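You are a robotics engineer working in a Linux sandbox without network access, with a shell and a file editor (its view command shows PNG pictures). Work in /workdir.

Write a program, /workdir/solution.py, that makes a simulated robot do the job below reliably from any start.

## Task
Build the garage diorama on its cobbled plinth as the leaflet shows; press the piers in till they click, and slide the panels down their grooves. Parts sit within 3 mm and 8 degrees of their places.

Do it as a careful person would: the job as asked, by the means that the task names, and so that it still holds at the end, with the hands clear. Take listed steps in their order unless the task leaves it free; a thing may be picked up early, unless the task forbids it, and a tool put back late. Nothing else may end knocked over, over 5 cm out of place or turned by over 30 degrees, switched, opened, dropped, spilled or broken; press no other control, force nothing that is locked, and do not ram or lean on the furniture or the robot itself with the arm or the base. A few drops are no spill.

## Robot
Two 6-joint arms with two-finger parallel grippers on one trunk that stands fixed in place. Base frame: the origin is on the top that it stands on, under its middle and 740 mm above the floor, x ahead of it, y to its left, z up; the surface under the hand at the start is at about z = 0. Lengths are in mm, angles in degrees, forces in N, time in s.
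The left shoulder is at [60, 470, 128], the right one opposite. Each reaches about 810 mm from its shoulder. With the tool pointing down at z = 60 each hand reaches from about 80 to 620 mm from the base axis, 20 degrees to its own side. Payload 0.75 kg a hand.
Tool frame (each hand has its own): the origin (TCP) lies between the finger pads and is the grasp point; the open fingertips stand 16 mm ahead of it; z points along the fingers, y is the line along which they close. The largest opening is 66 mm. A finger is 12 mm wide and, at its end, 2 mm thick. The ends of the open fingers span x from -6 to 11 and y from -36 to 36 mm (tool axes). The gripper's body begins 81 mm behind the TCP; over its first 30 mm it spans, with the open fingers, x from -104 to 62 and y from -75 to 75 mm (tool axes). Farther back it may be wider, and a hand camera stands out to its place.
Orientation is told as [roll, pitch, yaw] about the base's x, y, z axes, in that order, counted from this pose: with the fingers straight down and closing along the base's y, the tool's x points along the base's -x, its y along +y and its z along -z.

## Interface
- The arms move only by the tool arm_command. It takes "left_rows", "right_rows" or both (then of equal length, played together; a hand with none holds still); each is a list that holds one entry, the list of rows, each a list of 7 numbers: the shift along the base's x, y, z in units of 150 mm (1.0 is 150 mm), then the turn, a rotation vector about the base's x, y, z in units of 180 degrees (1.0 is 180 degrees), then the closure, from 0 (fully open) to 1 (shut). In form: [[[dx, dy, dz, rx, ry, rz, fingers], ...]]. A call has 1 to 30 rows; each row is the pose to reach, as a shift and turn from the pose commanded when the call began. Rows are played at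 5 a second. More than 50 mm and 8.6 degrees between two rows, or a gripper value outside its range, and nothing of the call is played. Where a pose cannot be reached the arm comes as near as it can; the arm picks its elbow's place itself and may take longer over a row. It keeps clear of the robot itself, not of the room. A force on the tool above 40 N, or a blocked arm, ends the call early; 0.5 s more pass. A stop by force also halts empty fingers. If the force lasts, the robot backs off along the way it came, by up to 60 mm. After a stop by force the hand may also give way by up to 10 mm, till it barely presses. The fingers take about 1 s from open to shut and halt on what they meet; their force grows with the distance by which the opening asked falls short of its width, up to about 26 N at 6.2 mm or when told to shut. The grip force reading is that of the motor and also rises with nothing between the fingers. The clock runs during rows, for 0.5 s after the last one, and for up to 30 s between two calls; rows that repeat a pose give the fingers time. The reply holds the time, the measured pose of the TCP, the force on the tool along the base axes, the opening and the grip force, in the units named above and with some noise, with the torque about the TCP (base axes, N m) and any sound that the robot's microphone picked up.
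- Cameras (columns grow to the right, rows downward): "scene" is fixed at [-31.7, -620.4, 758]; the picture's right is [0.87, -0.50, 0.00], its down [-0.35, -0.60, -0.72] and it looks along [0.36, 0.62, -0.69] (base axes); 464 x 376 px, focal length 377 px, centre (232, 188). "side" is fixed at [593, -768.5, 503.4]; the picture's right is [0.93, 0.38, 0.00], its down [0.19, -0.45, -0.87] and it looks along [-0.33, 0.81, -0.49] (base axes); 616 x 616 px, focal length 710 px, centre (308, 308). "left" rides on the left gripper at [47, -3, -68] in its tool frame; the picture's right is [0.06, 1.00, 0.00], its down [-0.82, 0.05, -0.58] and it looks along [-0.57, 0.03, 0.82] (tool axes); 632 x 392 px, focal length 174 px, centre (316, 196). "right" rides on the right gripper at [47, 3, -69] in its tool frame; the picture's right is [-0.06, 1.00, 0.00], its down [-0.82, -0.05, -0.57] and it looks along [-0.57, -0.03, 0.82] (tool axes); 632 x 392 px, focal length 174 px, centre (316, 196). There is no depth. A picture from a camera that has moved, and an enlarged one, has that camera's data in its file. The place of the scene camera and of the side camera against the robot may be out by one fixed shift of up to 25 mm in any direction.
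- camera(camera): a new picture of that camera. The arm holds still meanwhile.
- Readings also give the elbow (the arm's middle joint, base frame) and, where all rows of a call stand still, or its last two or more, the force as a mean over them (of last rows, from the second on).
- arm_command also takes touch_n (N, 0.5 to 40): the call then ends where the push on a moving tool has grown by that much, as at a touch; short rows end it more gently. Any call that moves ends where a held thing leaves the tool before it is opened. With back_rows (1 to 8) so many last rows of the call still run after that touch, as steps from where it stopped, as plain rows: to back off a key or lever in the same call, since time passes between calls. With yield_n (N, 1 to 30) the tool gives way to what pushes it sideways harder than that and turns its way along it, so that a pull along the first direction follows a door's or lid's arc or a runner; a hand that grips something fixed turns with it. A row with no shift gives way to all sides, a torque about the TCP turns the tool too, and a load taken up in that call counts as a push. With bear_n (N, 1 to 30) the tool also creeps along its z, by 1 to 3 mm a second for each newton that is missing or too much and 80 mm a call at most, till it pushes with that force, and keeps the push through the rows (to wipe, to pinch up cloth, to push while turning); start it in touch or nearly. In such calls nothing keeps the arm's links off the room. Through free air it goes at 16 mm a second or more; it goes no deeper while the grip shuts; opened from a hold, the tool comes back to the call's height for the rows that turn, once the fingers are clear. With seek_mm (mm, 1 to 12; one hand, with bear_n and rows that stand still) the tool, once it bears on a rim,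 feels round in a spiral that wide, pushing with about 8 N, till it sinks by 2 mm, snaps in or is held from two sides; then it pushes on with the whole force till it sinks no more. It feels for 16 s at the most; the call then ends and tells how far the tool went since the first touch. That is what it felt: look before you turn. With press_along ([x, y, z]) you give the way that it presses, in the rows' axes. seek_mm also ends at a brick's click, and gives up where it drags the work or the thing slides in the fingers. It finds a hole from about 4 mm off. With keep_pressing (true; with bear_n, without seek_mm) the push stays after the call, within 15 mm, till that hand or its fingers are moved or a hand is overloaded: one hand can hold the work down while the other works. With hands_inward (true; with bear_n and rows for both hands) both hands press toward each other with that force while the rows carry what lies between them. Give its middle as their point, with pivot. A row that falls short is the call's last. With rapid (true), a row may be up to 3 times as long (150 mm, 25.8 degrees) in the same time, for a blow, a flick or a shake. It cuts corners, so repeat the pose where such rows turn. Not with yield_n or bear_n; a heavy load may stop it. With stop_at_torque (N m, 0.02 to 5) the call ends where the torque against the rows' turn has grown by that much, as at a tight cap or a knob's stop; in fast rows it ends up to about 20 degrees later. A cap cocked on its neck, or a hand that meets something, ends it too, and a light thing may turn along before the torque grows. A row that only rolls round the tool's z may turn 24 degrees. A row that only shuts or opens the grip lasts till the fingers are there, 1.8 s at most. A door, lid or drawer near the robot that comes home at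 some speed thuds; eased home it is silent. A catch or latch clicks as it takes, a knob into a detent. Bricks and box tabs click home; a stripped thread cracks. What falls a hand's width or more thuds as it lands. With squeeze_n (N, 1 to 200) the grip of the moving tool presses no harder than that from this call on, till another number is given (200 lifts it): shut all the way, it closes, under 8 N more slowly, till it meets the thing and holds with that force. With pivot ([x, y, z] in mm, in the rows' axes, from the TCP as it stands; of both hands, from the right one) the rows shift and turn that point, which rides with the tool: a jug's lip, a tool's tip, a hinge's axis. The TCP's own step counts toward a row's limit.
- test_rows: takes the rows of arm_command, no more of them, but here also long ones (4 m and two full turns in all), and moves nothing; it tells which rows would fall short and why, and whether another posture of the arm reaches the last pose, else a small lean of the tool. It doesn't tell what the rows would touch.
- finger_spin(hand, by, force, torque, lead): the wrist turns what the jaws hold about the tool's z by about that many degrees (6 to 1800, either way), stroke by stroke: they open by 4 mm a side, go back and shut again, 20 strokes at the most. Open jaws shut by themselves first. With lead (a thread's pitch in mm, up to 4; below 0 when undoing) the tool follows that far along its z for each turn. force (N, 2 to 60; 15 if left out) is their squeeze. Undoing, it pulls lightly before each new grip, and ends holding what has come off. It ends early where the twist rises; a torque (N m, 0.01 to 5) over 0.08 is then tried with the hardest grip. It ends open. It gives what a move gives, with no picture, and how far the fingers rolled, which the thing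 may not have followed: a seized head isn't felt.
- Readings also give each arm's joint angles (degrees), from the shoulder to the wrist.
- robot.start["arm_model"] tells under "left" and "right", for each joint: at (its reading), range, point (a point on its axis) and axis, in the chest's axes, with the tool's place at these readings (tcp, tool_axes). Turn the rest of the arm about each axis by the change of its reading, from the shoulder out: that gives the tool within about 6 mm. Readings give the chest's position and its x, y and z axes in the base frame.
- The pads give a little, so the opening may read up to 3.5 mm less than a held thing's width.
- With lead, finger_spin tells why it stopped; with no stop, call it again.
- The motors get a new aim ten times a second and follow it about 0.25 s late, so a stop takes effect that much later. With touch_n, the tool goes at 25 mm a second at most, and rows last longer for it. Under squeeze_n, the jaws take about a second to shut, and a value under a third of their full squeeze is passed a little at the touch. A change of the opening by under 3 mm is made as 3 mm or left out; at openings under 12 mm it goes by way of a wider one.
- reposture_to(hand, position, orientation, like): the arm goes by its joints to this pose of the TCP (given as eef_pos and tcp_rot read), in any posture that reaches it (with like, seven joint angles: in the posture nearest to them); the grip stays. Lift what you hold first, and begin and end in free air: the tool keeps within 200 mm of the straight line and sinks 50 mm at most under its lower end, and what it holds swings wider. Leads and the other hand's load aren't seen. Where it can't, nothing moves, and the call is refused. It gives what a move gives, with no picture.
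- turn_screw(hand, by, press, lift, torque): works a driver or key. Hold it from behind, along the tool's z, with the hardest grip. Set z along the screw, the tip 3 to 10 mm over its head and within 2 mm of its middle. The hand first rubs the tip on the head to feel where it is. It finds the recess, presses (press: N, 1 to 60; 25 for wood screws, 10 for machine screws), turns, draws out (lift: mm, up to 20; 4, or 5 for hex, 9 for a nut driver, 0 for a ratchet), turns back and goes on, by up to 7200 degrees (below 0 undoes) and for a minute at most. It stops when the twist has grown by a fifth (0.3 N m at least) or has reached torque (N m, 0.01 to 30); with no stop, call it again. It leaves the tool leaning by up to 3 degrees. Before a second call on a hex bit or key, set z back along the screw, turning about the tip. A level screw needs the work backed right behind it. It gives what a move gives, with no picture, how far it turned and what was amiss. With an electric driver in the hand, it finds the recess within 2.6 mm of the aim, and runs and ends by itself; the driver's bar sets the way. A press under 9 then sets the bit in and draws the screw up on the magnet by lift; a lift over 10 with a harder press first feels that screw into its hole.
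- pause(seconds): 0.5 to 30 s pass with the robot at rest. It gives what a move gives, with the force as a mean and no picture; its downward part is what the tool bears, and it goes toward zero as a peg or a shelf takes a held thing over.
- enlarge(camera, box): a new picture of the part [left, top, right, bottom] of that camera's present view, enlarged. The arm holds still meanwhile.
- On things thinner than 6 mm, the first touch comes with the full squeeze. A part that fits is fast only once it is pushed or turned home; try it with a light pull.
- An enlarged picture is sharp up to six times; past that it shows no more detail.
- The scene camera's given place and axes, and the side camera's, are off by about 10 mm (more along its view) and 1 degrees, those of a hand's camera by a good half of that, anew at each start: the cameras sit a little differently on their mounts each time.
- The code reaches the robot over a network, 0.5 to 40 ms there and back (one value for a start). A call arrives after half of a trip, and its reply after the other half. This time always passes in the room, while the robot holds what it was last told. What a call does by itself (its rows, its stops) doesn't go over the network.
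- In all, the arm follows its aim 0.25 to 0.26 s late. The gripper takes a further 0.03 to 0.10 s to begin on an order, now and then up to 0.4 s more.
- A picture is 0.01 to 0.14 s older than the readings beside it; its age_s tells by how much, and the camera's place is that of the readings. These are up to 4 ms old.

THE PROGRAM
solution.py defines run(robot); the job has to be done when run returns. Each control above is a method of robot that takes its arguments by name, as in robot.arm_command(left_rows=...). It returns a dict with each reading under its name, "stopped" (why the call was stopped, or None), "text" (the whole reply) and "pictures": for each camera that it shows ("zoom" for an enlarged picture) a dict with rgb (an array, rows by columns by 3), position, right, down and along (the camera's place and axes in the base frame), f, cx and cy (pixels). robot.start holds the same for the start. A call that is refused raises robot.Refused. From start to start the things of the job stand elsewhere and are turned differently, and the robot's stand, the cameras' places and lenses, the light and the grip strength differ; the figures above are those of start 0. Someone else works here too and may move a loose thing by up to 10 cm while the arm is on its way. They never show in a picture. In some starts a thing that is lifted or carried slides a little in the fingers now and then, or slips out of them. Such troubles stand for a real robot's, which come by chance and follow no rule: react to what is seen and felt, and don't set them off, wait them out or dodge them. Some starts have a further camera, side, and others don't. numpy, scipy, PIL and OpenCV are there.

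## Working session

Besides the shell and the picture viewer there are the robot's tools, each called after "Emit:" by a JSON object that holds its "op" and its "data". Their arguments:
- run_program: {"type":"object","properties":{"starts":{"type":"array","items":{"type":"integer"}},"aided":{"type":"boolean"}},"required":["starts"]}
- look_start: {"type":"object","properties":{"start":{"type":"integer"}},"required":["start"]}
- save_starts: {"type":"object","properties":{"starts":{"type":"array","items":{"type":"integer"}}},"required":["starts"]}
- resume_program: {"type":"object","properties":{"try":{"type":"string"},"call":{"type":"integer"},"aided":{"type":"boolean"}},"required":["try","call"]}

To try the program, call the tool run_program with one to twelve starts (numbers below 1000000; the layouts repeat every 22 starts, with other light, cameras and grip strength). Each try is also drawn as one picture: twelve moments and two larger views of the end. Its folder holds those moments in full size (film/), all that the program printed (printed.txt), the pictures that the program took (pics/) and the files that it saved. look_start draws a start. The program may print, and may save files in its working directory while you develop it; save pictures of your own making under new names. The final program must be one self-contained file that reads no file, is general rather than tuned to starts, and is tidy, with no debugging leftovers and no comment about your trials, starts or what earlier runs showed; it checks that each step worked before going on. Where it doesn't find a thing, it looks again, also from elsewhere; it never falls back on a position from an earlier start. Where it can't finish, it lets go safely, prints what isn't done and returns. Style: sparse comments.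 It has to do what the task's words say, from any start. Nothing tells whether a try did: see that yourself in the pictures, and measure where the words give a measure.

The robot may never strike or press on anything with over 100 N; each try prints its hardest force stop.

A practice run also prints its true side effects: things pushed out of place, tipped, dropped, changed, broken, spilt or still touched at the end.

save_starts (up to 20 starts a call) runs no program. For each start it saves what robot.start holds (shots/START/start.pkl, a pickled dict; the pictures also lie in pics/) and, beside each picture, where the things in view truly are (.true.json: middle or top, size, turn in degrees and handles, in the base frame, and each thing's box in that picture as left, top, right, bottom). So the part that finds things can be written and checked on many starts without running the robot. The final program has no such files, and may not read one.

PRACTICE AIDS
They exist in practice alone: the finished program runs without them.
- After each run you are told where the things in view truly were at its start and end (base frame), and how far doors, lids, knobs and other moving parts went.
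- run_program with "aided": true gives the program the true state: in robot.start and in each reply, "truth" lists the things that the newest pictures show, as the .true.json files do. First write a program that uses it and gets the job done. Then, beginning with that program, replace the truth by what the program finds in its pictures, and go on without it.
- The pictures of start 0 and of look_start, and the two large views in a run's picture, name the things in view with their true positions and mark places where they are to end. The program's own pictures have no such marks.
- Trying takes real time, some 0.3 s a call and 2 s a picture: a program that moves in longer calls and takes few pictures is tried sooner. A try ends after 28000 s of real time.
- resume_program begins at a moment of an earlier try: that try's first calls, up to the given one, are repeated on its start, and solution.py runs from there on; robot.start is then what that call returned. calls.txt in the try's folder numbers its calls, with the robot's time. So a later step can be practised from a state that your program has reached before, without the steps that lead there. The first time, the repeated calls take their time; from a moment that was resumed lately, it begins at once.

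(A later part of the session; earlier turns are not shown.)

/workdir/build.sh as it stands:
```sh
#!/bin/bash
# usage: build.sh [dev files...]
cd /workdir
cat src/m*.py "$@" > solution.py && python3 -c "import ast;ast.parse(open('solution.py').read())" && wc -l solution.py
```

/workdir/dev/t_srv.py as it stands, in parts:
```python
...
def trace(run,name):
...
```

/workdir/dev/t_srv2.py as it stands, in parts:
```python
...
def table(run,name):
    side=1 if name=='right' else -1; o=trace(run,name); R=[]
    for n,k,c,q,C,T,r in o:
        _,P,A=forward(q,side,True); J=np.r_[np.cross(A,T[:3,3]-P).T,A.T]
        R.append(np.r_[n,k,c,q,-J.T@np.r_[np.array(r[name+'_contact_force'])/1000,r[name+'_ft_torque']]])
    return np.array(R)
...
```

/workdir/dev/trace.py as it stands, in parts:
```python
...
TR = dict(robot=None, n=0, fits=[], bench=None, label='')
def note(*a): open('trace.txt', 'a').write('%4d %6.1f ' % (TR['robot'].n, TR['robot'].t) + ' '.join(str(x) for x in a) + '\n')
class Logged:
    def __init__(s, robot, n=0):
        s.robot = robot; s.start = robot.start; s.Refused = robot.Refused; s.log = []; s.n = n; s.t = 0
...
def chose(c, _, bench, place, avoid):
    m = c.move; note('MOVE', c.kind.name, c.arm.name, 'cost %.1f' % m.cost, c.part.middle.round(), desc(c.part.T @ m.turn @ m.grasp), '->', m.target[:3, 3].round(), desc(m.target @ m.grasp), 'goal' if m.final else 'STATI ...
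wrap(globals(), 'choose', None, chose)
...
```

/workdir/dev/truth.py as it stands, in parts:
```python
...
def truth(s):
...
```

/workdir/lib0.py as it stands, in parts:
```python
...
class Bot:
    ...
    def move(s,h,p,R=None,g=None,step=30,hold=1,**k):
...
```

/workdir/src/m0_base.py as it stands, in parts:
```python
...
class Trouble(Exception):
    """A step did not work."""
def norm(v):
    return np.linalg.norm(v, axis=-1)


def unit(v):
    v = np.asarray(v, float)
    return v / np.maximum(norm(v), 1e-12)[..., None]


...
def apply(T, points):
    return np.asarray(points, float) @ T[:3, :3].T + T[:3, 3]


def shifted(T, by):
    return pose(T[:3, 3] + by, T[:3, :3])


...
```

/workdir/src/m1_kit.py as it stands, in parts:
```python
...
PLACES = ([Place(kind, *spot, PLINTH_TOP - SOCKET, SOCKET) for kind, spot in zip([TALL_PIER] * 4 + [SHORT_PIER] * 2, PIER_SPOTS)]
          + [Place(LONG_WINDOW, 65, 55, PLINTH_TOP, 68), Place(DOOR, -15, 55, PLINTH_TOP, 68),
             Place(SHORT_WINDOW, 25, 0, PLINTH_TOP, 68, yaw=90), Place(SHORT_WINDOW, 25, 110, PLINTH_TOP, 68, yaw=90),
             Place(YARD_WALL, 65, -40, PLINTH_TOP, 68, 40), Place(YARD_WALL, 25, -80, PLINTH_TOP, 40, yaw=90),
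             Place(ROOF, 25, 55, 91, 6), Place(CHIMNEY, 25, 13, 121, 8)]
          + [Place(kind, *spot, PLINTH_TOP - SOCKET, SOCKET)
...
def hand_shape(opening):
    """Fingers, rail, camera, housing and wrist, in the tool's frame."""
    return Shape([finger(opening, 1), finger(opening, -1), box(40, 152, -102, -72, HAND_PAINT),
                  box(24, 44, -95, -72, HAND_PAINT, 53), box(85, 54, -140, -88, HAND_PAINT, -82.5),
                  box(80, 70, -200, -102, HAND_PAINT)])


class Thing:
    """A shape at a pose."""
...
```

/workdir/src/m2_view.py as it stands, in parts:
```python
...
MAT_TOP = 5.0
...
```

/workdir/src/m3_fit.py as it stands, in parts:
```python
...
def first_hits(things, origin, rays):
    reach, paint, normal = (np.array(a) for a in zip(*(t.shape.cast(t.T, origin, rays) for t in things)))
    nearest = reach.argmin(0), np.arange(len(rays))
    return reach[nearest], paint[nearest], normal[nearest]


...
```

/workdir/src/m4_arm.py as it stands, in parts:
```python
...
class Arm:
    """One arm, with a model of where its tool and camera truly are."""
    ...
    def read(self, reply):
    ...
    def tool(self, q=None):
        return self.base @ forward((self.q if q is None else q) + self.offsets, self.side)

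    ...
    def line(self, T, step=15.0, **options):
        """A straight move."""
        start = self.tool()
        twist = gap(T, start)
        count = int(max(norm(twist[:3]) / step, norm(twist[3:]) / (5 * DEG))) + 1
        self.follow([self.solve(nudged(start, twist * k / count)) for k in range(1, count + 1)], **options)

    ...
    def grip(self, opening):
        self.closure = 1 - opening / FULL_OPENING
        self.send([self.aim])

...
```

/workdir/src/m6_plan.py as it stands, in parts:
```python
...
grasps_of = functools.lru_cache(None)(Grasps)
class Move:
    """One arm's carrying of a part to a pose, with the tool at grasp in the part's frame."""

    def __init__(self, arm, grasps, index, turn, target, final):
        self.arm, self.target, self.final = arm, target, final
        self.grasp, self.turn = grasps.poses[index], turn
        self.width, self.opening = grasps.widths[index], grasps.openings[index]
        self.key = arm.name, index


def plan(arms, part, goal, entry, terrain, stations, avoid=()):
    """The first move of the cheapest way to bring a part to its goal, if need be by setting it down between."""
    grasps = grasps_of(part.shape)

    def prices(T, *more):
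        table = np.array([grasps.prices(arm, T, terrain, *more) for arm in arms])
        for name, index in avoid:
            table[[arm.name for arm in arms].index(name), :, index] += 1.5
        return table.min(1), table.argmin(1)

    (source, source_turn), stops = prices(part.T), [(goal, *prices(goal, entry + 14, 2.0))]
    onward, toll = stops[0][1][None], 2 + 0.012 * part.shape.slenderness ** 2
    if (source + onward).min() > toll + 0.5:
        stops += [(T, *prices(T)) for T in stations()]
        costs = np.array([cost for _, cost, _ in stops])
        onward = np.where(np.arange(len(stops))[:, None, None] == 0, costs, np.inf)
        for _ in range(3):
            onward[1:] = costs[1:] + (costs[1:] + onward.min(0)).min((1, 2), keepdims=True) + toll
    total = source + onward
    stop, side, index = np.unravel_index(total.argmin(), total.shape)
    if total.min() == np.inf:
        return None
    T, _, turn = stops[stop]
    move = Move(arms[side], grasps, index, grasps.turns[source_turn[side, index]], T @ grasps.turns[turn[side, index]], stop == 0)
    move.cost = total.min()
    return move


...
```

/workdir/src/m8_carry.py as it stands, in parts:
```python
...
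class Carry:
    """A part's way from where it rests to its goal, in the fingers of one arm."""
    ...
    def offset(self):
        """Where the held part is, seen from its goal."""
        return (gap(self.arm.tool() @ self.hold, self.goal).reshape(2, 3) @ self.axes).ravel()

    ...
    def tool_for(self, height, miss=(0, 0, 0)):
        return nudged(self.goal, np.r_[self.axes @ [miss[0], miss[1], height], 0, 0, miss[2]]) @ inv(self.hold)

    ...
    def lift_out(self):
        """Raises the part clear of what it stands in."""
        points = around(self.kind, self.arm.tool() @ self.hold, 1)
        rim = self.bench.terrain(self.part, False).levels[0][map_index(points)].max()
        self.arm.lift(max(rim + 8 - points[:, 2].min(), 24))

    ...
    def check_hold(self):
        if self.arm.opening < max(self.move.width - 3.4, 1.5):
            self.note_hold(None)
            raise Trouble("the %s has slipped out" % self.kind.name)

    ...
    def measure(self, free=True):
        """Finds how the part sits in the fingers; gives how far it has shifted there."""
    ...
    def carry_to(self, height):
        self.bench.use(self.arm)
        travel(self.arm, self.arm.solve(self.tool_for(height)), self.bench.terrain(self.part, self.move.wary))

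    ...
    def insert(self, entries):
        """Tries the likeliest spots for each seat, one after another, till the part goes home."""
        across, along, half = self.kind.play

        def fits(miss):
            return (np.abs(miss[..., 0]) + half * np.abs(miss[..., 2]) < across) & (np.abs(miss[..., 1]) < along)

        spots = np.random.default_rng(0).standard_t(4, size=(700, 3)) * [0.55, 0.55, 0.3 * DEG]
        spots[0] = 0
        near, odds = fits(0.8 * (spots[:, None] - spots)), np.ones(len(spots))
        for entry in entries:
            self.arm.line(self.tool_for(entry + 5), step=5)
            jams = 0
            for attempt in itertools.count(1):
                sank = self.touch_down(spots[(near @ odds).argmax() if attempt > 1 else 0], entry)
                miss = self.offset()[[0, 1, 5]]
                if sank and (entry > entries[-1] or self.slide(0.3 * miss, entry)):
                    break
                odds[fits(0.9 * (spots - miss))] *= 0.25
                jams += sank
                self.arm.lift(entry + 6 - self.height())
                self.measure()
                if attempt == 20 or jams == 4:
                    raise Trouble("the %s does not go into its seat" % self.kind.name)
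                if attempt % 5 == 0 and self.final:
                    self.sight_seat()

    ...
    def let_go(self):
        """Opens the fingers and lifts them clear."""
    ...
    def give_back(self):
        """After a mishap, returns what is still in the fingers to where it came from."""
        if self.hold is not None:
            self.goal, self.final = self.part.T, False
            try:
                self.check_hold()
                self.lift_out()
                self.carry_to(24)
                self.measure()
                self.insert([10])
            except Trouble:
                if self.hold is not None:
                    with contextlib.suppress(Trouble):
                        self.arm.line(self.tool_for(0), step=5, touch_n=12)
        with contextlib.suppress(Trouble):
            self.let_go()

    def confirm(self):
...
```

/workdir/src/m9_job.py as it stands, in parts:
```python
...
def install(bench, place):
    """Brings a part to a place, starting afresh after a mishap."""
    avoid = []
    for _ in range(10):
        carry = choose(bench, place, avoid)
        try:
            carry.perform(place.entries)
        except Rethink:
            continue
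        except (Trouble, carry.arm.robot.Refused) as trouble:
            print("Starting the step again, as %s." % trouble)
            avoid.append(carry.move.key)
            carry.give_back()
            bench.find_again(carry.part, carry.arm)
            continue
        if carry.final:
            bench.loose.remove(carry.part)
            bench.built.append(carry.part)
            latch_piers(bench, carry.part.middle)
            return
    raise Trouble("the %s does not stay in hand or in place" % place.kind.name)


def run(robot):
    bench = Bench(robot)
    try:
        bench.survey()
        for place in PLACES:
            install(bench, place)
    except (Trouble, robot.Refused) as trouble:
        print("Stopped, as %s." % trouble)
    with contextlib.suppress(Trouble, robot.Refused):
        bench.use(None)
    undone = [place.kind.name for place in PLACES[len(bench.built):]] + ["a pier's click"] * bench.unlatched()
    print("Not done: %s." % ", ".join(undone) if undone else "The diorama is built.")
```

```bash
cd /workdir && for r in 029_start136 029_start137; do awk '/==== step 17/{p=1} p' runs/$r/trace.txt | grep -v settle | cut -c1-170; done; cat dev/lib.py | head -60
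```

```text
 733  969.4 ==== step 17 lantern
 733  969.4 MOVE lantern right cost 2.0 [ -30. -360.   58.] lean 43 az -82 -> [-17. 123.  21.] lean 42 az 45 goal 
 735  974.4    fit#174 approach 0.47 [ 0.01  1.02  0.04  0.42  0.13 -0.  ]
 740  979.5    SLIP [ 0.1  -0.71  1.71] down [0.67 0.74] m 0.55
 740  979.5    fit#175 measure 0.47 [-1.13  0.72  0.46 -0.1  -0.53  0.54]
 740  979.5    took w 3.2 [-0.72  0.72 -2.2  -0.11  1.34  0.54]
 742  986.5    low match 0.15
 742  986.5    fit#176 measure 0.50 [-1.15  0.67  0.86 -0.08 -0.83  0.46]
 744  986.5    fit#177 track 0.75 [ 0.14 -0.31  0.06  0.01 -0.02  0.05]
 749  991.8    touch False aim [0. 0. 0.] off [ 0.82 -0.71  0.84 -0.31  0.06  0.1 ] Fz 8 calls 4
 751  992.7    fit#178 measure 0.51 [-1.17  0.66  0.95 -0.08 -0.91  0.44]
 756  997.5    touch False aim [-0.34  0.13 -0.28] off [ 0.29 -1.29  0.82 -0.32  0.31 -0.18] Fz 7 calls 5
 758  998.5    fit#179 measure 0.47 [-1.09  0.58  0.65 -0.06 -0.67  0.36]
 762 1001.3    SLIP [ 0.8   0.41 -6.85] down [0.69 0.73] m 0.52
 762 1001.3    touch True aim [-0.58  0.34  0.05] off [-0.   -4.77 -3.82 -6.6  -0.17 -0.76] Fz 3 calls 4
 764 1003.7    slide True [ 0.02 -3.05  0.51 -0.45 -0.14 -0.2 ] F [-0.5 -1.5  5. ] unlatched 0
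 769 1008.5    fit#180 track 0.73 [ 0.06  0.05  0.12 -0.01 -0.01 -0.03]
 769 1008.5    fit#181 confirm 0.59 [-1.06 -0.92  0.03 -0.77  0.95 -0.  ]
 769 1008.5    fit#182 confirm 0.52 [-1.47 -1.22 -1.38  0.14 -0.13  0.09]
 769 1008.5    fit#183 confirm 0.27 [-0.61 -0.56  0.19 -0.59  0.61 -0.01]
 629  823.1 ==== step 17 lantern
 629  823.1 MOVE lantern right cost 1.9 [ -30. -360.   58.] lean 42 az -81 -> [-17. 123.  21.] lean 43 az 45 goal 
 631  828.1    fit#154 approach 0.32 [-0.26  0.35  0.14  0.42  0.12  0.01]
 631  828.1    fit#155 approach 0.38 [-0.52  1.37 -0.02  1.52  0.39  0.09]
 636  833.3    SLIP [ 0.09 -0.26  1.27] down [0.65 0.76] m 0.76
 636  833.3    fit#156 measure 0.27 [-0.67  0.41 -0.31 -0.02 -0.27  0.12]
 636  833.3    took w 3.3 [-0.51  0.41 -1.69 -0.02  0.94  0.12]
 638  840.1    fit#157 measure 0.29 [-0.71  0.57 -0.47 -0.1  -0.5   0.51]
 640  840.1    fit#158 track 0.66 [ 0.12 -0.13  0.12  0.   -0.01  0.04]
 647  847.2    touch False aim [0. 0. 0.] off [-0.01 -2.09  0.55 -0.34  0.09  0.12] Fz 6 calls 6
 649  848.2    fit#159 measure 0.29 [-0.76  0.61 -0.41 -0.11 -0.6   0.58]
 654  853.0    touch False aim [-0.16  0.13  0.2 ] off [-0.04 -2.23  0.33 -0.44  0.02 -0.12] Fz 7 calls 5
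 656  853.9    fit#160 measure 0.28 [-0.75  0.6  -0.45 -0.11 -0.51  0.58]
 660  857.9    touch False aim [-0.16  0.26  0.14] off [-0.02 -2.11  0.27 -0.17  0.21  1.02] Fz 7 calls 4
 662  858.9    fit#161 measure 0.40 [-3.24  0.62  1.18 -0.11 -1.47  0.55]
 666  861.8    touch True aim [-0.16  0.64  0.01] off [-0.01  0.25 -3.99  0.07 -0.14  0.67] Fz 3 calls 4
 667  863.0    slide True [ 0.08  0.1   0.92 -0.12 -0.31  0.42] F [0.7 0.6 3.2] unlatched 0
 672  868.3    fit#162 track 0.65 [-0.19  0.11 -0.09 -0.02 -0.    0.04]
 672  868.3    fit#163 confirm 0.56 [-1.17 -0.85 -0.14 -1.01  0.96 -0.06]
 672  868.3    fit#164 confirm 0.49 [-2.1  -1.93 -1.59 -0.09  0.   -0.05]
 672  868.3    fit#165 confirm 0.24 [-0.59 -0.39 -0.08 -0.32  0.17  0.02]
import glob,pickle,time
exec(''.join(open(f).read() for f in sorted(glob.glob('/workdir/src/m*.py'))))
np.set_printoptions(suppress=True,linewidth=220,precision=2)
def obj(cls,d):
    o=cls.__new__(cls); o.__dict__.update(d); return o
def load_survey(run):
    D=pickle.load(open(run+'/survey.pkl','rb'))
    arms=[obj(Arm,a) for a in D['arms']]
    return arms,[fix(obj(View,v),arms[v['camera']=='right'].tool(v['q'])) for v in D['views']]
def fix(v,tool):
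    v.level=float(np.log(np.percentile(v.rgb[::4,::4].mean(2),85)+6)); v.hand=Thing(hand_shape(round(min(getattr(v,'opening',66)+1,66))),tool); return v
def load_mosaic(f):
    v=obj(View,pickle.load(open(f+'.pkl','rb'))); v.rgb=np.ascontiguousarray(cv2.imread(f+'.png')[...,::-1]); return fix(v,v.tool)
def show(im,name='v/a.png'): cv2.imwrite('/workdir/'+name,im[...,::-1])
def rect(v,O,U,V,ur,vr,s=10,tick=5,label=''):
    """plane O+u U+v V, u to the right, v up"""
    u=np.arange(ur[0]*s,ur[1]*s+1)/s; w=np.arange(vr[1]*s,vr[0]*s-1,-1)/s
    Pn=np.array(O,float)+u[None,:,None]*np.array(U,float)+w[:,None,None]*np.array(V,float)
    uv=v.project(Pn).astype(np.float32); im=cv2.remap(v.rgb,uv[...,0],uv[...,1],cv2.INTER_CUBIC)
    im=cv2.copyMakeBorder(im,14,16,26,4,cv2.BORDER_CONSTANT,value=(255,255,255)); F=cv2.FONT_HERSHEY_SIMPLEX
    for a in range(int(np.ceil(ur[0])),int(ur[1])+1):
        x=int(round((a-ur[0])*s))+26
        if a%tick==0: cv2.putText(im,str(a),(x-8,im.shape[0]-1),F,.33,(0,0,0))
        if a%tick==0 or s>=6: im[-16:-16+(6 if a%tick==0 else 3),x]=0
        if a%tick==0:
            for b in range(int(np.ceil(vr[0]/tick))*tick,int(vr[1])+1,tick):
                y=int(round((vr[1]-b)*s))+14; im[y-1:y+2,x]=(0,255,255); im[y,x-1:x+2]=(0,255,255)
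    for b in range(int(np.ceil(vr[0])),int(vr[1])+1):
        y=int(round((vr[1]-b)*s))+14
        if b%tick==0: cv2.putText(im,str(b),(0,y+3),F,.3,(0,0,0))
        if b%tick==0 or s>=6: im[y,26-(5 if b%tick==0 else 2):26]=0
    cv2.putText(im,label,(28,11),F,.4,(200,0,0)); return im
def tile(ims,W=1560):
    rows=[[]]
    for im in ims:
        if sum(i.shape[1] for i in rows[-1])+im.shape[1]>W: rows.append([])
        rows[-1].append(im)
    out=[]
    for r in rows:
        h=max(i.shape[0] for i in r); R=np.hstack([np.pad(i,((0,h-i.shape[0]),(0,0),(0,0)),constant_values=255) for i in r]); out.append(R)
    w=max(o.shape[1] for o in out)
    return np.vstack([np.pad(o,((0,0),(0,w-o.shape[1]),(0,0)),constant_values=255) for o in out])
def prect(v,T,O,U,V,*a,**k): return rect(v,apply(T,O),T[:3,:3]@np.array(U,float),T[:3,:3]@np.array(V,float),*a,**k)
def overlay(v,things,crop=None,scale=1,col=(0,255,255)):
    im=v.rgb.copy(); o=np.zeros(2)
    if crop is not None:
        uv=v.project(apply(crop.T,crop.shape.corners)); m=.12*(uv.max(0)-uv.min(0)).max()+4
        lo=np.clip(uv.min(0)-m,0,v.size-2).astype(int); hi=np.clip(uv.max(0)+m,lo+2,v.size).astype(int); im=im[lo[1]:hi[1],lo[0]:hi[0]]; o=lo
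        if scale>20: scale=scale/max(im.shape[:2])
    im=cv2.resize(im,None,fx=scale,fy=scale,interpolation=cv2.INTER_CUBIC)
    for t in things:
        P=apply(t.T,t.shape.marks[:,0]); d=P-v.T[:3,3]; r=norm(d); ok=t.shape.cast(t.T,v.T[:3,3],d/r[:,None])[0]>r-.4
        ok&=((P-v.T[:3,3])@v.T[:3,2]>5)
        for p in ((v.project(P[ok])-o+.5)*scale-.5): 
            if abs(p).max()<1e4: cv2.circle(im,(int(p[0]*16),int(p[1]*16)),12,col,-1,cv2.LINE_AA,4)
    return im
KINDS={p.kind.name:p.kind for p in PLACES}; KINDS['plinth']=PLINTH
def vload(d):
    d=dict(d); d['rgb']=cv2.imdecode(d['rgb'],1); v=obj(View,d); return fix(v,v.tool)
def tload(t): return Thing(KINDS[t[0]],t[1])
```

```bash
cd /workdir && ls -la runs/030_start14*/fits.pkl runs/029_*/fits.pkl; for r in 030_start142 030_start143 030_start141; do awk '/==== step 17/{p=1} p' runs/$r/trace.txt | grep "MOVE\|measure\|SLIP\|approach\|touch" | cut -c1-170; done
```

```text
 697  955.5 MOVE lantern right cost 1.9 [ -30. -360.   59.] lean 43 az 143 -> [-17. 123.  21.] lean 42 az 45 goal 
 700  963.6    fit#154 approach 0.54 [ 0.82 -0.62 -0.04 -0.14 -0.34  0.01]
 705  968.6    SLIP [ 0.7   0.31 -3.35] down [0.67 0.74] m 0.43
 705  968.6    fit#155 measure 0.56 [-1.04  0.37  0.3  -0.07 -0.5   0.32]
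 708  976.6    fit#156 measure 0.59 [-1.06  0.42  0.36 -0.1  -0.57  0.42]
 714  981.3    touch False aim [0. 0. 0.] off [ 1.11 -1.36 -0.65 -0.13  0.04 -0.23] Fz 6 calls 3
 716  982.2    fit#158 measure 0.54 [-1.03  0.44  0.32 -0.11 -0.58  0.49]
 726  990.2    touch True aim [-0.34  0.13 -0.28] off [-0.3  -0.7  -8.24  0.46  0.06 -0.03] Fz 1 calls 10
 664  877.9 MOVE lantern right cost 1.9 [ -30. -360.   58.] lean 35 az 160 -> [-15. 123.  21.] lean 35 az 60 goal 
 667  886.2    fit#161 approach 0.45 [ 1.1  -0.19  0.03 -0.07 -0.45  0.01]
 672  891.1    fit#162 measure 0.38 [-0.72  0.05  0.64  0.02 -0.55 -0.07]
 674  897.9    fit#163 measure 0.41 [-0.8   0.15  0.4  -0.03 -0.36  0.12]
 679  900.4    touch True aim [0. 0. 0.] off [ 0.24  0.05 -5.69  0.85  0.03 -0.16] Fz -0 calls 2
 658  864.9 MOVE lantern right cost 2.0 [ -30. -360.   58.] lean 43 az 141 -> [-17. 123.  21.] lean 42 az 45 goal 
 661  873.0    fit#154 approach 0.53 [ 1.03 -0.01  0.37 -0.43 -0.68 -0.  ]
 666  878.0    fit#155 measure 0.50 [-0.59  0.    0.71  0.01 -0.66 -0.03]
 669  886.0    SLIP [ 0.52 -0.55 -0.18] down [0.67 0.74] m 0.45
 669  886.0    fit#156 measure 0.55 [-0.98  0.11  0.44 -0.   -0.5   0.03]
 686  897.4    touch True aim [0. 0. 0.] off [-0.37  0.29 -4.2   0.31 -0.19  0.17] Fz 4 calls 14ls: cannot access 'runs/030_start14*/fits.pkl': No such file or directory
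ls: cannot access 'runs/029_*/fits.pkl': No such file or directory
```

```bash
cd /workdir && cat > dev/t_peck.py <<'E'
import numpy as np
DEG=np.pi/180
def sim(play,dof,decay,truth,n=150):
    across,along,half=play; rng=np.random.default_rng(1)
    def fits(m): return (np.abs(m[...,0])+half*np.abs(m[...,2])<across)&(np.abs(m[...,1])<along)
    spots=np.clip(np.random.default_rng(0).standard_t(dof,size=(700,3)),-9,9)*[.55,.55,.3*DEG]; spots[0]=0
    near=fits(0.8*(spots[:,None]-spots)).astype(np.float32); out=[]
    for _ in range(n):
        t=truth(rng); odds=np.ones(700,np.float32)
        for a in range(1,22):
            aim=spots[(near@odds).argmax() if a>1 else 0]
            miss=aim+rng.normal(size=3)*[.4*across,.5,min(.3*across/(half+.1),.02)]
            if fits(miss-t): break
            odds[fits(.9*(spots-miss))]*=decay
        out.append(a)
    out=np.array(out); return '%.1f/%2d%%'%(out.mean(),100*(out>20).mean())
for name,play in (('pier',(1.2,1.2,8)),('panel',(.55,.9,50))):
    for dof,decay in ((4,.25),(2,.25),(2,.12),(1.5,.25),(1.5,.12)):
        print(name,dof,decay,[sim(play,dof,decay,lambda r:r.normal(size=3)*[sx,sy,.15*DEG]+[0,y,0]) for sx,sy,y in ((.4,.5,0),(.8,1,0),(.4,.3,2),(.4,.3,3),(.4,.3,-3),(.4,.3,4))])
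E
OMP_NUM_THREADS=1 python3 dev/t_peck.py
cat > dev/t_blind.py <<'E'
exec(open('/workdir/dev/lib.py').read())
for k in dict.fromkeys(p.kind for p in PLACES):
    g=grasps_of(k); foot=k.corners[k.corners[:,2]<0.5]; out={}
    for G,w in zip(g.poses,g.widths):
        eye=apply(G,[47,0,-68]); d=foot-eye
        reach=first_hits([Thing(k,np.eye(4)),Thing(hand_shape(round(w)),G)],eye,unit(d))[0]
        lean=round(math.degrees(math.atan2(-G[2,0],-G[2,2])))
        out.setdefault((w,round(apply(G,[2.3,0,9])[2]/10)*10),{})[lean]=(reach>norm(d)-1).any()
    for key,v in out.items(): print(k.name,key,'range',min(v),max(v),'blind at',[l for l in v if not v[l] and abs(l)<77])
E
OMP_NUM_THREADS=1 python3 dev/t_blind.py
```

```text
pier 4 0.25 ['1.2/ 0%', '2.9/ 2%', '6.3/ 0%', '15.5/36%', '18.2/66%', '18.1/36%']
pier 2 0.25 ['1.2/ 0%', '3.3/ 3%', '5.8/ 0%', '8.6/ 0%', '12.0/ 8%', '10.4/ 3%']
pier 2 0.12 ['1.2/ 0%', '3.2/ 3%', '5.9/ 1%', '7.1/ 0%', '10.1/ 4%', '8.7/ 1%']
pier 1.5 0.25 ['1.2/ 0%', '2.9/ 1%', '7.3/ 7%', '12.3/10%', '10.4/ 6%', '11.7/ 2%']
pier 1.5 0.12 ['1.2/ 0%', '2.7/ 2%', '7.6/ 8%', '10.5/ 8%', '8.8/ 5%', '10.3/ 3%']
panel 4 0.25 ['2.7/ 1%', '7.9/16%', '17.1/69%', '20.7/96%', '20.8/98%', '21.0/100%']
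panel 2 0.25 ['3.0/ 0%', '8.1/20%', '18.1/61%', '20.5/91%', '20.9/96%', '21.0/99%']
panel 2 0.12 ['3.0/ 0%', '8.8/21%', '17.3/56%', '20.2/82%', '20.8/96%', '20.9/96%']
panel 1.5 0.25 ['3.0/ 1%', '9.0/24%', '16.0/55%', '20.6/94%', '20.6/94%', '21.0/100%']
panel 1.5 0.12 ['3.2/ 3%', '8.0/19%', '15.9/50%', '20.2/90%', '20.6/90%', '21.0/100%']
tall pier (np.int64(16), 70) range -130 125 blind at [-33, -25]
tall pier (np.int64(16), 60) range -130 125 blind at []
tall pier (np.int64(16), 40) range -130 125 blind at []
tall pier (np.int64(16), 30) range -130 -130 blind at []
short pier (np.int64(16), 40) range -130 125 blind at [-33, -25]
short pier (np.int64(16), 20) range -130 125 blind at []
short pier (np.int64(16), 30) range -78 72 blind at []
long window panel (np.int64(4), 60) range -60 60 blind at [-60, -55, -50, -45, -40, -35, -30, -25, -20, -15, -10, -5, 0, 5, 10, 15, 20, 25, 30, 35, 40, 45, 50, 55, 60]
door panel (np.int64(4), 60) range -60 60 blind at [-60, -55, -50, -45, -40, -35, -30, -25, -20, -15, -10, -5, 0, 5, 10, 15, 20, 25, 30, 35, 40, 45, 50, 55, 60]
short window panel (np.int64(4), 60) range -60 60 blind at [-60, -55, -50, -45, -40, -35, -30, -25, -20, -15, -10, -5, 0, 5, 10, 15, 20, 25, 30, 35, 40, 45, 50, 55]
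yard panel (np.int64(4), 30) range -60 60 blind at [-60, -55, -50, -45, -40, -35, -30, -25, -20, -15, -10, -5, 0, 5, 10, 15, 20, 25, 30, 35]
roof (np.int64(22), 40) range -60 60 blind at [-60, -55, -50, -45, -40, -35, -30, -25, -20, -15, -10, -5, 0, 5, 10, 15, 20, 25, 30, 35, 40, 45, 50, 55, 60]
chimney (np.int64(13), 20) range -130 125 blind at [-33, -25]
chimney (np.int64(13), 10) range -130 -130 blind at []
drum (np.float64(16.4), 20) range -130 125 blind at [-70, -62, -55, -47, -40, -33, -25, -17, -10, -2, 5, 13, 20]
pump (np.int64(18), 40) range -130 125 blind at [-33, -25]
pump (np.int64(13), 40) range -130 125 blind at [-33, -25]
lantern (np.float64(13.0), 20) range -130 125 blind at []
lantern (np.float64(4.2), 50) range -130 125 blind at [-33]
lantern (np.float64(4.2), 60) range -47 50 blind at [-33]
```

```bash
cd /workdir && cat dev/ed.py && python3 - <<'E'
import re
def sub(f,a,b):
    s=open(f).read(); assert s.count(a)==1,(f,a,s.count(a)); open(f,'w').write(s.replace(a,b))
sub('src/m8_carry.py','''        """After a mishap, returns what is still in the fingers to where it came from."""
        if self.hold is not None:
            self.goal, self.final = self.part.T, False
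            try:
                self.check_hold()
                self.lift_out()
                self.carry_to(24)
                self.measure()
                self.insert([10])
            except Trouble:
                if self.hold is not None:
                    with contextlib.suppress(Trouble):
                        self.arm.line(self.tool_for(0), step=5, touch_n=12)
        with contextlib.suppress(Trouble):
            self.let_go()
''','''        """After a mishap, returns what is still in the fingers to where it came from, or else lowers it till it touches."""
        self.goal, self.final = self.part.T @ self.move.turn, False
        with contextlib.suppress(Trouble):
            if self.hold is not None:
                self.check_hold()
                self.lift_out()
                self.carry_to(24)
                self.measure()
                self.insert([10])
        with contextlib.suppress(Trouble):
            if self.hold is not None and norm(self.offset()[:3]) > 5:
                drop = apply(self.arm.tool(), self.arm.load)[:, 2].min() - MAT_TOP
                self.arm.line(shifted(self.arm.tool(), -drop * Z), step=5, touch_n=12)
        with contextlib.suppress(Trouble):
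            self.let_go()
''')
sub('src/m8_carry.py','''np.random.default_rng(0).standard_t(4, size=(700, 3)) * [0.55''','''np.random.default_rng(0).standard_t(2, size=(700, 3)).clip(-9, 9) * [0.55''')
sub('src/m8_carry.py','''(spots - miss))] *= 0.25''','''(spots - miss))] *= 0.2''')
sub('src/m6_plan.py','''    def __init__(self, arm, grasps, index, turn, target, final):
        self.arm, self.target, self.final = arm, target, final
''','''    def __init__(self, arm, grasps, index, turn, start, target, final):
        self.arm, self.start, self.target, self.final = arm, start, target, final
''')
sub('src/m6_plan.py','''        self.key = arm.name, index
''','')
sub('src/m6_plan.py','''        for name, index in avoid:
            table[[arm.name for arm in arms].index(name), :, index] += 1.5
''','''        for move in failed:
            if norm(move.start - part.middle) < 15:
                table[arms.index(move.arm)] += grasps.poses[:, :3, 2] @ move.grasp[:3, 2] > 0.93
''')
sub('src/m6_plan.py','stations, avoid=()):','stations, failed):')
sub('src/m6_plan.py','''    move = Move(arms[side], grasps, index, grasps.turns[source_turn[side, index]], T @ grasps.turns[turn[side, index]], stop == 0)
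    move.cost = total.min()
    return move
''','''    first, last = grasps.turns[[source_turn[side, index], turn[side, index]]]
    return Move(arms[side], grasps, index, first, part.middle, T @ last, stop == 0)
''')
s=open('src/m9_job.py').read().replace('avoid','failed').replace('carry.move.key','carry.move'); open('src/m9_job.py','w').write(s)
sub('dev/trace.py',"'cost %.1f' % m.cost","'cost 0.0'")
E
cat src/m2_view.py
```

```text
def sub(p,a,b,n=1):
    p='/workdir/'+('src/' if '/' not in p else '')+p; s=open(p).read(); assert s.count(a)>=1,(p,a); open(p,'w').write(s.replace(a,b) if n==0 else s.replace(a,b,n))
def between(p,a,b,new):
    p='/workdir/'+('src/' if '/' not in p else '')+p; s=open(p).read(); i=s.index(a); j=s.index(b,i) if b else len(s); open(p,'w').write(s[:i]+new+s[j:])


MAT_HALF = np.array([165.0, 430.0])
MAT_TOP = 5.0
GRID = 20.0
GRID_HALF = np.array([150.0, 400.0])


class View:
    """A picture with its camera's place T (camera to mat frame)."""

    def __init__(self, picture, camera):
        self.camera = camera
        self.rgb = np.ascontiguousarray(picture["rgb"])
        self.f = float(picture["f"])
        self.c = np.array([picture["cx"], picture["cy"]], float) - 0.5
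        axes = np.array([picture["right"], picture["down"], picture["along"]], float).T
        self.told = pose(picture["position"], squared_up(axes))
        self.T = self.told.copy()
        self.size = np.array(self.rgb.shape[1::-1])
        self.grey = np.zeros(2)
        self.level = float(np.log(np.percentile(self.rgb[::4, ::4].mean(2), 85) + 6))
        self.q = self.hand = None

    def blurred(self, sigma):
        image = self.rgb.astype(np.float32)
        return cv2.GaussianBlur(image, (0, 0), sigma) if sigma > 0.5 else image

    def rays(self, uv):
        return np.c_[(np.asarray(uv, float) - self.c) / self.f, np.ones(len(uv))]

    def project(self, points):
        p = (np.asarray(points, float) - self.T[:3, 3]) @ self.T[:3, :3]
        return p[..., :2] / np.maximum(p[..., 2:], 1e-3) * self.f + self.c

    def inside(self, uv, margin=0):
        return ((uv >= margin) & (uv <= self.size - 1 - margin)).all(-1)

    def on_plane(self, uv, z):
        """Where pixels meet the level z, and the sine of the rays' dip."""
        d = unit(self.rays(uv) @ self.T[:3, :3].T)
        dip = np.maximum(-d[:, 2], 1e-3)
        return self.T[:3, 3] + d * ((self.T[2, 3] - z) / dip)[:, None], dip

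    def lattice(self, step):
        u, v = np.meshgrid(*(np.arange(step // 2, n, step) for n in self.size))
        return np.c_[u.ravel(), v.ravel()]

    def clear(self):
        """A mask of the pixels that the hand leaves free."""
        rays = unit(self.rays(self.lattice(4)) @ self.T[:3, :3].T)
        free = self.hand.shape.cast(self.hand.T, self.T[:3, 3], rays)[0] == np.inf
        free = cv2.erode(free.reshape((self.size[1] + 1) // 4, -1).astype(np.float32), np.ones((3, 3)))
        return cv2.resize(free, self.size.tolist())

    def tones(self, rgb):
        """Redness and blueness against the mat's colour, and brightness; all logarithmic."""
        log = np.log(np.asarray(rgb, np.float32) + 6)
        return (log[..., 0] - log[..., 1] - self.grey[0], log[..., 2] - log[..., 1] - self.grey[1],
                log.mean(-1))


def mat_colour(views, guess):
    """The commonest colour beside thin bright lines on the table, which is the mat's."""
    tones = []
    for view in views:
        smooth = cv2.medianBlur(view.rgb, 7)
        uv = grid_points(view, smooth.min(2) > 45)[0]
        u, v = np.round(uv[view.on_plane(uv, MAT_TOP)[1] > 0.6]).astype(int).T
        tones.append(np.column_stack(view.tones(smooth[v, u])[:2]) + view.grey)
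    tones = np.concatenate(tones)
    tones = tones[tones[:, 1] - tones[:, 0] > -0.25]
    if len(tones) < 200:
        return guess
    tones = tones[::len(tones) // 1000 + 1]
    near = norm(tones[:, None] - tones) < 0.04
    return np.median(tones[near[near.sum(1).argmax()]], 0)


def mat_and_wood(view):
    red, blue, light = view.tones(cv2.blur(view.rgb, (5, 5)))
    mat = (np.hypot(red, blue) < 0.085) & (light > 4.1)
    level = np.median(light[mat]) if mat.any() else 4.7
    mat &= (light > level - 0.55) & (light < level + 0.45)
    wood = (red > 0.17) & (red < 0.45) & (blue < -0.3) & (light > level - 0.1)
    return mat, wood


def grid_points(view, mask):
    """Middles of thin bright lines within the mask, and their normals."""
    image = np.log(view.rgb.astype(np.float32).mean(2) + 8)
    sigma = 1.1
    x = np.arange(-4, 5.0)
    k0 = np.exp(-x * x / 2 / sigma ** 2)
    k0 /= k0.sum()
    k1 = x * k0 / sigma ** 2
    k2 = (x * x / sigma ** 2 - 1) * k0 / sigma ** 2
    k2 -= k2.sum() * k0
    gx, gy, xx, yy, xy = (cv2.sepFilter2D(image, -1, a, b)
                          for a, b in ((k1, k0), (k0, k1), (k2, k0), (k0, k2), (k1, k1)))
    spread = np.hypot((xx - yy) / 2, xy)
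    ridge = np.maximum(spread - (xx + yy) / 2, 1e-6)
    valley = cv2.dilate(spread + (xx + yy) / 2, np.ones((7, 7)))
    a, b, total = (cv2.GaussianBlur(ridge * m, (0, 0), 2.5) for m in (yy - xx, -2 * xy, 2 * spread))
    angle = 0.5 * np.arctan2(b, a)
    nx, ny = np.cos(angle), np.sin(angle)
    offset = (gx * nx + gy * ny) / ridge
    good = ((ridge > 0.007) & (np.abs(offset) < 0.55) & (np.hypot(a, b) > 0.75 * total)
            & (valley < ridge + 0.003) & (cv2.erode(mask.astype(np.uint8), np.ones((5, 5))) > 0))
    good[:4] = good[-4:] = good[:, :4] = good[:, -4:] = False
    v, u = np.nonzero(good)
    normal = np.c_[nx[good], ny[good]]
    return np.c_[u, v] + normal * offset[good][:, None], normal


def snap_to_grid(T, rays, axis, f, scales):
    """Refines a camera's place so that rays meet the nearest grid lines across their axis."""
    index = np.arange(len(rays))
    for scale in scales:
        R, t = T[:3, :3], T[:3, 3]
        d = rays @ R.T
        line = t + d * ((MAT_TOP - t[2]) / d[:, 2:])
        line[index, axis] = np.round((line[index, axis] - GRID_HALF[axis]) / GRID) * GRID + GRID_HALF[axis]
        p = (line - t) @ R
        flat = p[:, :2] / p[:, 2:]
        along = np.eye(3)[1 - axis] @ R
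        normal = unit((along[:, :2] - flat * along[:, 2:])[:, ::-1] * [-1, 1])
        miss = f * ((flat - rays[:, :2]) * normal).sum(1)
        g = np.c_[normal, -(normal * flat).sum(1)] * (f / p[:, 2:]) @ R.T
        J = np.c_[-g, np.cross(g, line - t)]
        weight = 1 / (1 + (miss / scale) ** 2) ** 2
        H = (J.T * weight) @ J + np.diag([0.01] * 3 + [10] * 3)
        T = nudged(T, -np.linalg.solve(H, (J.T * weight) @ miss))
    return T, miss, H


def place_by_grid(view, reach=0.12):
    """The camera's place as the mat's grid gives it, up to whole squares, and its covariance."""
    uv, normal = grid_points(view, mat_and_wood(view)[0])
    spot, dip = view.on_plane(uv, MAT_TOP)
    use = np.flatnonzero((dip > 0.45) & (np.abs(spot[:, :2]) < MAT_HALF + 30).all(1))
    if len(use) < 150:
        return None
    use = use[::len(use) // 2500 + 1]
    rays = view.rays(uv[use])
    planes = unit(np.cross(rays, np.c_[-normal[use, 1], normal[use, 0], np.zeros(len(use))]))
    R = view.T[:3, :3]
    for scale in (reach, 0.7 * reach, 0.05, 0.04, 0.03, 0.03, 0.03):
        world = planes @ R.T
        along = (np.abs(world[:, 1]) < np.abs(world[:, 0])).astype(int)
        miss = world[np.arange(len(world)), along]
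        J = np.cross(world, np.eye(3)[along])
        weighted = J.T / (1 + (miss / scale) ** 2) ** 2
        pull = weighted @ miss + 0.5 * rotvec(R @ view.T[:3, :3].T)
        R = rot(-np.linalg.solve(weighted @ J + 0.5 * np.eye(3), pull)) @ R
    keep = np.abs(miss) < 0.06
    rays, axis = rays[keep], 1 - along[keep]
    if min((axis == 0).sum(), (axis == 1).sum()) < 40:
        return None
    heights = (view.T[2, 3] - MAT_TOP) * np.exp(np.linspace(-reach, reach, 49))
    zoom = view.f / 174
    for lean in ((0, 0, 0), (1, 0, 0), (-1, 0, 0), (0, 1, 0), (0, -1, 0)):
        turned = rot(1.2 * DEG * np.array(lean)) @ R
        d, k = unit(rays[::3] @ turned.T), axis[::3]
        slope = -d[np.arange(len(d)), k] / d[:, 2]
        waves = np.exp(2j * np.pi * heights[:, None] * slope / GRID) * d[:, 2] ** 2
        sums = np.c_[waves[:, k == 0].sum(1), waves[:, k == 1].sum(1)]
        best = np.abs(sums).sum(1).argmax()
        phase = GRID_HALF - np.angle(sums[best]) / (2 * np.pi) * GRID
        xy = phase + np.round((view.T[:2, 3] - phase) / GRID) * GRID
        T, miss, H = snap_to_grid(pose([*xy, MAT_TOP + heights[best]], turned), rays, axis, view.f,
                                  (3 * zoom, 2 * zoom, 1.5 * zoom, zoom, 0.7 * zoom, 0.5, 0.4, 0.4))
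        if min((np.abs(miss[axis == k]) < 0.7).mean() for k in (0, 1)) > 0.75:
            return T, np.linalg.inv(H) * 0.6
    return None


def surface_samples(view, step):
    """Table points that look like mat (+1) or like bare wood (-1)."""
    mat, wood = mat_and_wood(view)
    uv = view.lattice(step)
    spot, dip = view.on_plane(uv, MAT_TOP)
    sign = mat[uv[:, 1], uv[:, 0]].astype(int) - wood[uv[:, 1], uv[:, 0]]
    use = (sign != 0) & (dip > 0.35)
    return spot[use, :2], sign[use]


def find_mat(views):
    """The mat's rough place in the frame that the views are given in."""
    cell, span = 5.0, 1000.0
    n = int(2 * span / cell)
    spots, signs = (np.concatenate(a) for a in zip(*(surface_samples(v, 2) for v in views)))
    best = (-np.inf, None)
    for yaw in np.arange(-40, 41, 2) * DEG:
        index = np.floor((spots @ rot_z(yaw)[:2, :2] + span) / cell).astype(int)
        use = ((index >= 0) & (index < n)).all(1)
        votes = np.zeros((n, n), np.float32)
        np.add.at(votes, tuple(index[use].T), signs[use])
        votes = np.sign(votes)
        window = (2 * MAT_HALF / cell).astype(int)
        score = ndimage.uniform_filter(votes, window, mode="constant")
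        ring = ndimage.uniform_filter(votes, window + 16, mode="constant") * np.prod((window + 16) / window)
        score = 2 * score - ring
        i = np.unravel_index(score.argmax(), score.shape)
        if score[i] > best[0]:
            best = (score[i], pose(rot_z(yaw) @ [*(np.array(i) * cell - span), 0], rot_z(yaw)))
    return best[1]


def whole_squares(views):
    """The shift by whole grid squares that best puts the mat's border where the views show it."""
    spots, signs = (np.concatenate(a) for a in zip(*(surface_samples(v, 3) for v in views)))

    def misfit(shift):
        out = (np.abs(spots + shift) - MAT_HALF).max(1)
        return ((out > 2) & (out < 45) & (signs > 0)).sum() + ((out < -2) & (signs < 0)).sum()

    shifts = [GRID * np.array(s) for s in itertools.product(range(-5, 6), repeat=2)]
    return min(shifts, key=lambda s: misfit(s) + 0.01 * s @ s)
```

```bash
cd /workdir && cat > dev/drop.py <<'E'


# ---- practice only: lose the part on purpose on its way, or give up at its seat ----
DROPS = {3: 0.1, 10: 0.3, 17: 0.0}
BACK = {0, 3, 4, 6, 8, 11, 12, 13, 14, 16, 17}
_install, _carry_to, _follow, _insert = install, Carry.carry_to, Arm.follow, Carry.insert
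def install(bench, place):
    TR['drop'] = DROPS.get(PLACES.index(place)); TR['back'] = PLACES.index(place) in BACK
    try: _install(bench, place)
    except Trouble as e: print('SKIPPED', PLACES.index(place), e)
def carry_to(s, height):
    share, TR['drop'] = TR['drop'], None
    if share is None: return _carry_to(s, height)
    def follow(a, path, **k):
        Arm.follow = _follow
        if int(share * len(path)): a.follow(path[:int(share * len(path))])
        a.grip(a.opening + 8); a.grip(0); note('   DROPPED at', a.tool()[:3, 3].round()); TR['label'] += 'D'
        raise Trouble('drop')
    Arm.follow = follow
    _carry_to(s, height)
def insert(s, entries):
    if TR['back'] and s.final:
        TR['back'] = False; raise Trouble('test')
    _insert(s, entries)
Carry.carry_to, Carry.insert = carry_to, insert
E
python3 - <<'E'
import sys; sys.path.insert(0,'/workdir/dev')
from ed import sub
sub('m9_job.py','except (Trouble, carry.arm.robot.Refused) as trouble','except (Trouble, ValueError, carry.arm.robot.Refused) as trouble')
sub('m9_job.py','except (Trouble, robot.Refused) as trouble','except (Trouble, ValueError, robot.Refused) as trouble')
E
./build.sh dev/trace.py dev/drop.py
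```

```text
2044 solution.py
```

Emit:
{"op": "run_program", "data": {"starts": [141]}}

```text
start 141: the program ran to its end; ended at 2467 s after 1535 calls; force stops 0; side effects: none; picture: runs/032_start141/film.png
truly, at the start (base frame, mm): long window panel middle [475.0, 370.0, 39.0], turned -90.0 degrees; garage door panel middle [400.0, 370.0, 39.0], turned -90.0 degrees; short window panel middle [475.0, 243.0, 39.0], turned -90.0 degrees; short window panel middle [400.0, 243.0, 39.0], turned -90.0 degrees; low yard panel middle [315.0, 370.0, 23.0], turned -90.0 degrees; low yard panel middle [315.0, 250.0, 23.0], turned -90.0 degrees; slate roof middle [458.0, -369.0, 28.0], turned -84.0 degrees; brick chimney middle [337.0, -376.0, 22.0], turned -32.0 degrees; petrol dispenser middle [325.0, -275.0, 36.0], turned -90.0 degrees; street lantern post middle [325.0, -345.0, 58.0], turned -90.0 degrees; blue oil drum middle [282.0, -231.0, 18.0], turned -64.0 degrees; blue oil drum middle [293.0, -285.0, 18.0], turned 99.0 degrees; tall brick pier middle [243.0, 155.0, 43.0], turned -90.0 degrees; tall brick pier middle [243.0, 99.0, 43.0], turned -90.0 degrees; tall brick pier middle [243.0, 43.0, 43.0], turned -90.0 degrees; tall brick pier middle [243.0, -13.0, 43.0], turned -90.0 degrees
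truly, at the end (base frame, mm): long window panel middle [464.0, 72.0, 63.0], turned 90.0 degrees; garage door panel middle [384.0, 71.0, 63.0], turned -90.0 degrees; short window panel middle [424.0, 126.0, 63.0], turned 0.0 degrees; short window panel middle [424.0, 16.0, 63.0], turned 1.0 degrees; low yard panel middle [464.0, -24.0, 47.0], turned 90.0 degrees; low yard panel middle [289.0, 186.0, 12.0], turned -97.0 degrees; slate roof middle [425.0, 71.0, 114.0], turned -90.0 degrees; brick chimney middle [425.0, 29.0, 140.0], turned -90.0 degrees; petrol dispenser middle [340.0, 28.0, 52.0], turned 90.0 degrees; street lantern post middle [327.0, -365.0, 59.0], turned -126.0 degrees; blue oil drum middle [422.0, -24.0, 34.0], turned 83.0 degrees; blue oil drum middle [345.0, -96.0, 34.0], turned -108.0 degrees; tall brick pier middle [384.0, 126.0, 59.0], turned -90.0 degrees; tall brick pier middle [464.0, 126.0, 59.0], turned 1.0 degrees; tall brick pier middle [464.0, 17.0, 59.0], turned -180.0 degrees; tall brick pier middle [384.0, 16.0, 59.0], turned -90.0 degrees
missing ['lantern']
Starting the step again, as test.
missing ['lantern']
Starting the step again, as drop.
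missing ['lantern']
Starting the step again, as test.
missing ['lantern']
Starting the step again, as test.
missing ['lantern']
Starting the step again, as test.
missing ['lantern']
Starting the step again, as test.
missing ['lantern']
Starting the step again, as drop.
missing ['yard panel', 'lantern']
missing ['yard panel', 'lantern']
SKIPPED 11 no yard panel is to be seen
Starting the step again, as test.
missing ['yard panel']
Starting the step again, as test.
missing ['yard panel']
Starting the step again, as test.
missing ['yard panel']
Starting the step again, as test.
Starting the step again, as drop.
missing ['lantern']
missing ['lantern']
SKIPPED 17 no lantern is to be seen
Not done: pump, lantern.
S 0:GiSi 1:i 2:i 3:DGSGiSi 4:GiSi 5:i 6:GiS.i 7:.i 8:GiSi 9:ipp 10:DGS.*.ii 11:S 12:GiSipp 13:GiSi 14:GiSippppppp 15:i 16:GiSi 17:~DG~i~~iSS | calls 1535 t 2467.4 real 3273
```

```bash
cd /workdir; grep -h "lantern \[" runs/032_start141/trace.txt | head -3 | cut -c1-150; for r in runs/028_start134 runs/029_* runs/030_* runs/031*; do echo $r $(head -1 $r/trace.txt | cut -c40-) $(grep -h " lantern \[" $r/trace.txt | head -1 | cut -c1-150); done; sed -n 60,100p dev/lib.py; ls dev
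```

```text
1023 1685.7       lantern [ -29.7 -359.8   58.1] up [0. 0. 1.] yaw 5 fit 0.49
1097 1795.7       lantern [ -29.7 -359.8   58.1] up [0. 0. 1.] yaw 5 fit 0.49
1185 1927.6       lantern [ -29.7 -359.8   58.1] up [0. 0. 1.] yaw 5 fit 0.49
runs/028_start134 520.] 42 views; missing [] 96 176.8 lantern [ -29.8 -359.8 58.1] up [0. 0. 1.] yaw 7 fit 0.54
runs/029_start136 520.] 42 views; missing [] 96 177.3 lantern [ -29.7 -359.9 58.5] up [0. 0. 1.] yaw 8 fit 0.57
runs/029_start137 520.] 42 views; missing [] 95 175.2 lantern [ -29.6 -359.7 58.2] up [-0. -0. 1.] yaw 9 fit 0.48
runs/029_start138 520.] 42 views; missing [] 95 169.2 lantern [ -29.8 -359.6 58. ] up [ 0. -0. 1.] yaw 7 fit 0.60
runs/029_start151 520.] 42 views; missing [] 96 176.5 lantern [ -29.9 -359.4 58.6] up [ 0. -0. 1.] yaw 9 fit 0.57
runs/030_start141 520.] 58 views; missing [] 129 251.6 lantern [ -29.9 -360.1 57.6] up [0. 0. 1.] yaw 6 fit 0.53
runs/030_start142 520.] 58 views; missing [] 130 263.4 lantern [ -29.8 -359.6 58.6] up [0. 0. 1.] yaw 8 fit 0.58
runs/030_start143 520.] 58 views; missing [] 130 261.8 lantern [ -29.9 -359.7 58.1] up [0. 0. 1.] yaw 10 fit 0.52
runs/030_start144 520.] 42 views; missing [] 98 181.1 lantern [ -29.9 -360.2 58.1] up [0. 0.01 1. ] yaw 6 fit 0.49
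runs/030_start145 520.] 42 views; missing [] 96 166.9 lantern [ -30. -359.9 58.4] up [ 0. -0. 1.] yaw 7 fit 0.55
runs/031_start134 520.] 42 views; missing [] 96 183.7 lantern [ -29.8 -359.4 58.1] up [ 0. -0. 1.] yaw 7 fit 0.56
def tload(t): return Thing(KINDS[t[0]],t[1])
def load_fits(run):
    F=pickle.load(open('/workdir/runs/%s/fits.pkl'%run,'rb'))
    for f in F: f['views']=[vload(v) for v in f['views']]; f['others']=[tload(t) for t in f['others']]
    return F
def label(im,s): im=np.ascontiguousarray(im); cv2.putText(im,s,(4,14),cv2.FONT_HERSHEY_SIMPLEX,.45,(255,255,0),1,cv2.LINE_AA); return im
U6=np.array([1,1,1,57.3,57.3,57.3])
def load_search(run,k=1):
    D=pickle.load(open('/workdir/runs/%s/search%d.pkl'%(run,k),'rb')); return [vload(v) for v in D['views']],D
def scores(v,thing,others,scale=1):
    points,normal,paints,weight=outline(thing,v,others); uv=v.project(points)
    slope,score=edge_profiles(v,uv,normal,paints,.8); s=score[:,12:19].max(1)
    im=cv2.resize(v.rgb,None,fx=scale,fy=scale,interpolation=cv2.INTER_CUBIC)
    for p,a,w in zip((uv+.5)*scale,s,weight): cv2.circle(im,(int(p[0]),int(p[1])),3 if w>.5 else 1,(int(255*(1-min(1,a/.7))),int(255*min(1,a/.7)),0),-1)
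    return im
_res.py
_state.py
d1.py
d10.py
d2.py
d3.py
d4.py
d5.py
d6.py
d7.py
d8.py
d9.py
drop.py
ed.py
embed.py
g1.py
hook.py
jl.py
jl2.py
jl3.py
jl4.py
jl5.py
lib.py
path.py
pecks.py
replay.py
res.py
sf.py
stats.py
t_a.py
t_blind.py
t_find.py
t_fit.py
t_ground.py
t_hand.py
t_k.py
t_l.py
t_l2.py
t_mat.py
t_mat2.py
t_mount.py
t_peck.py
t_plan.py
t_plan2.py
t_refit.py
t_res.py
t_slip.py
t_slip2.py
t_slip3.py
t_slip4.py
t_srv.py
t_srv2.py
t_state.py
trace.py
truth.py
util.py
```

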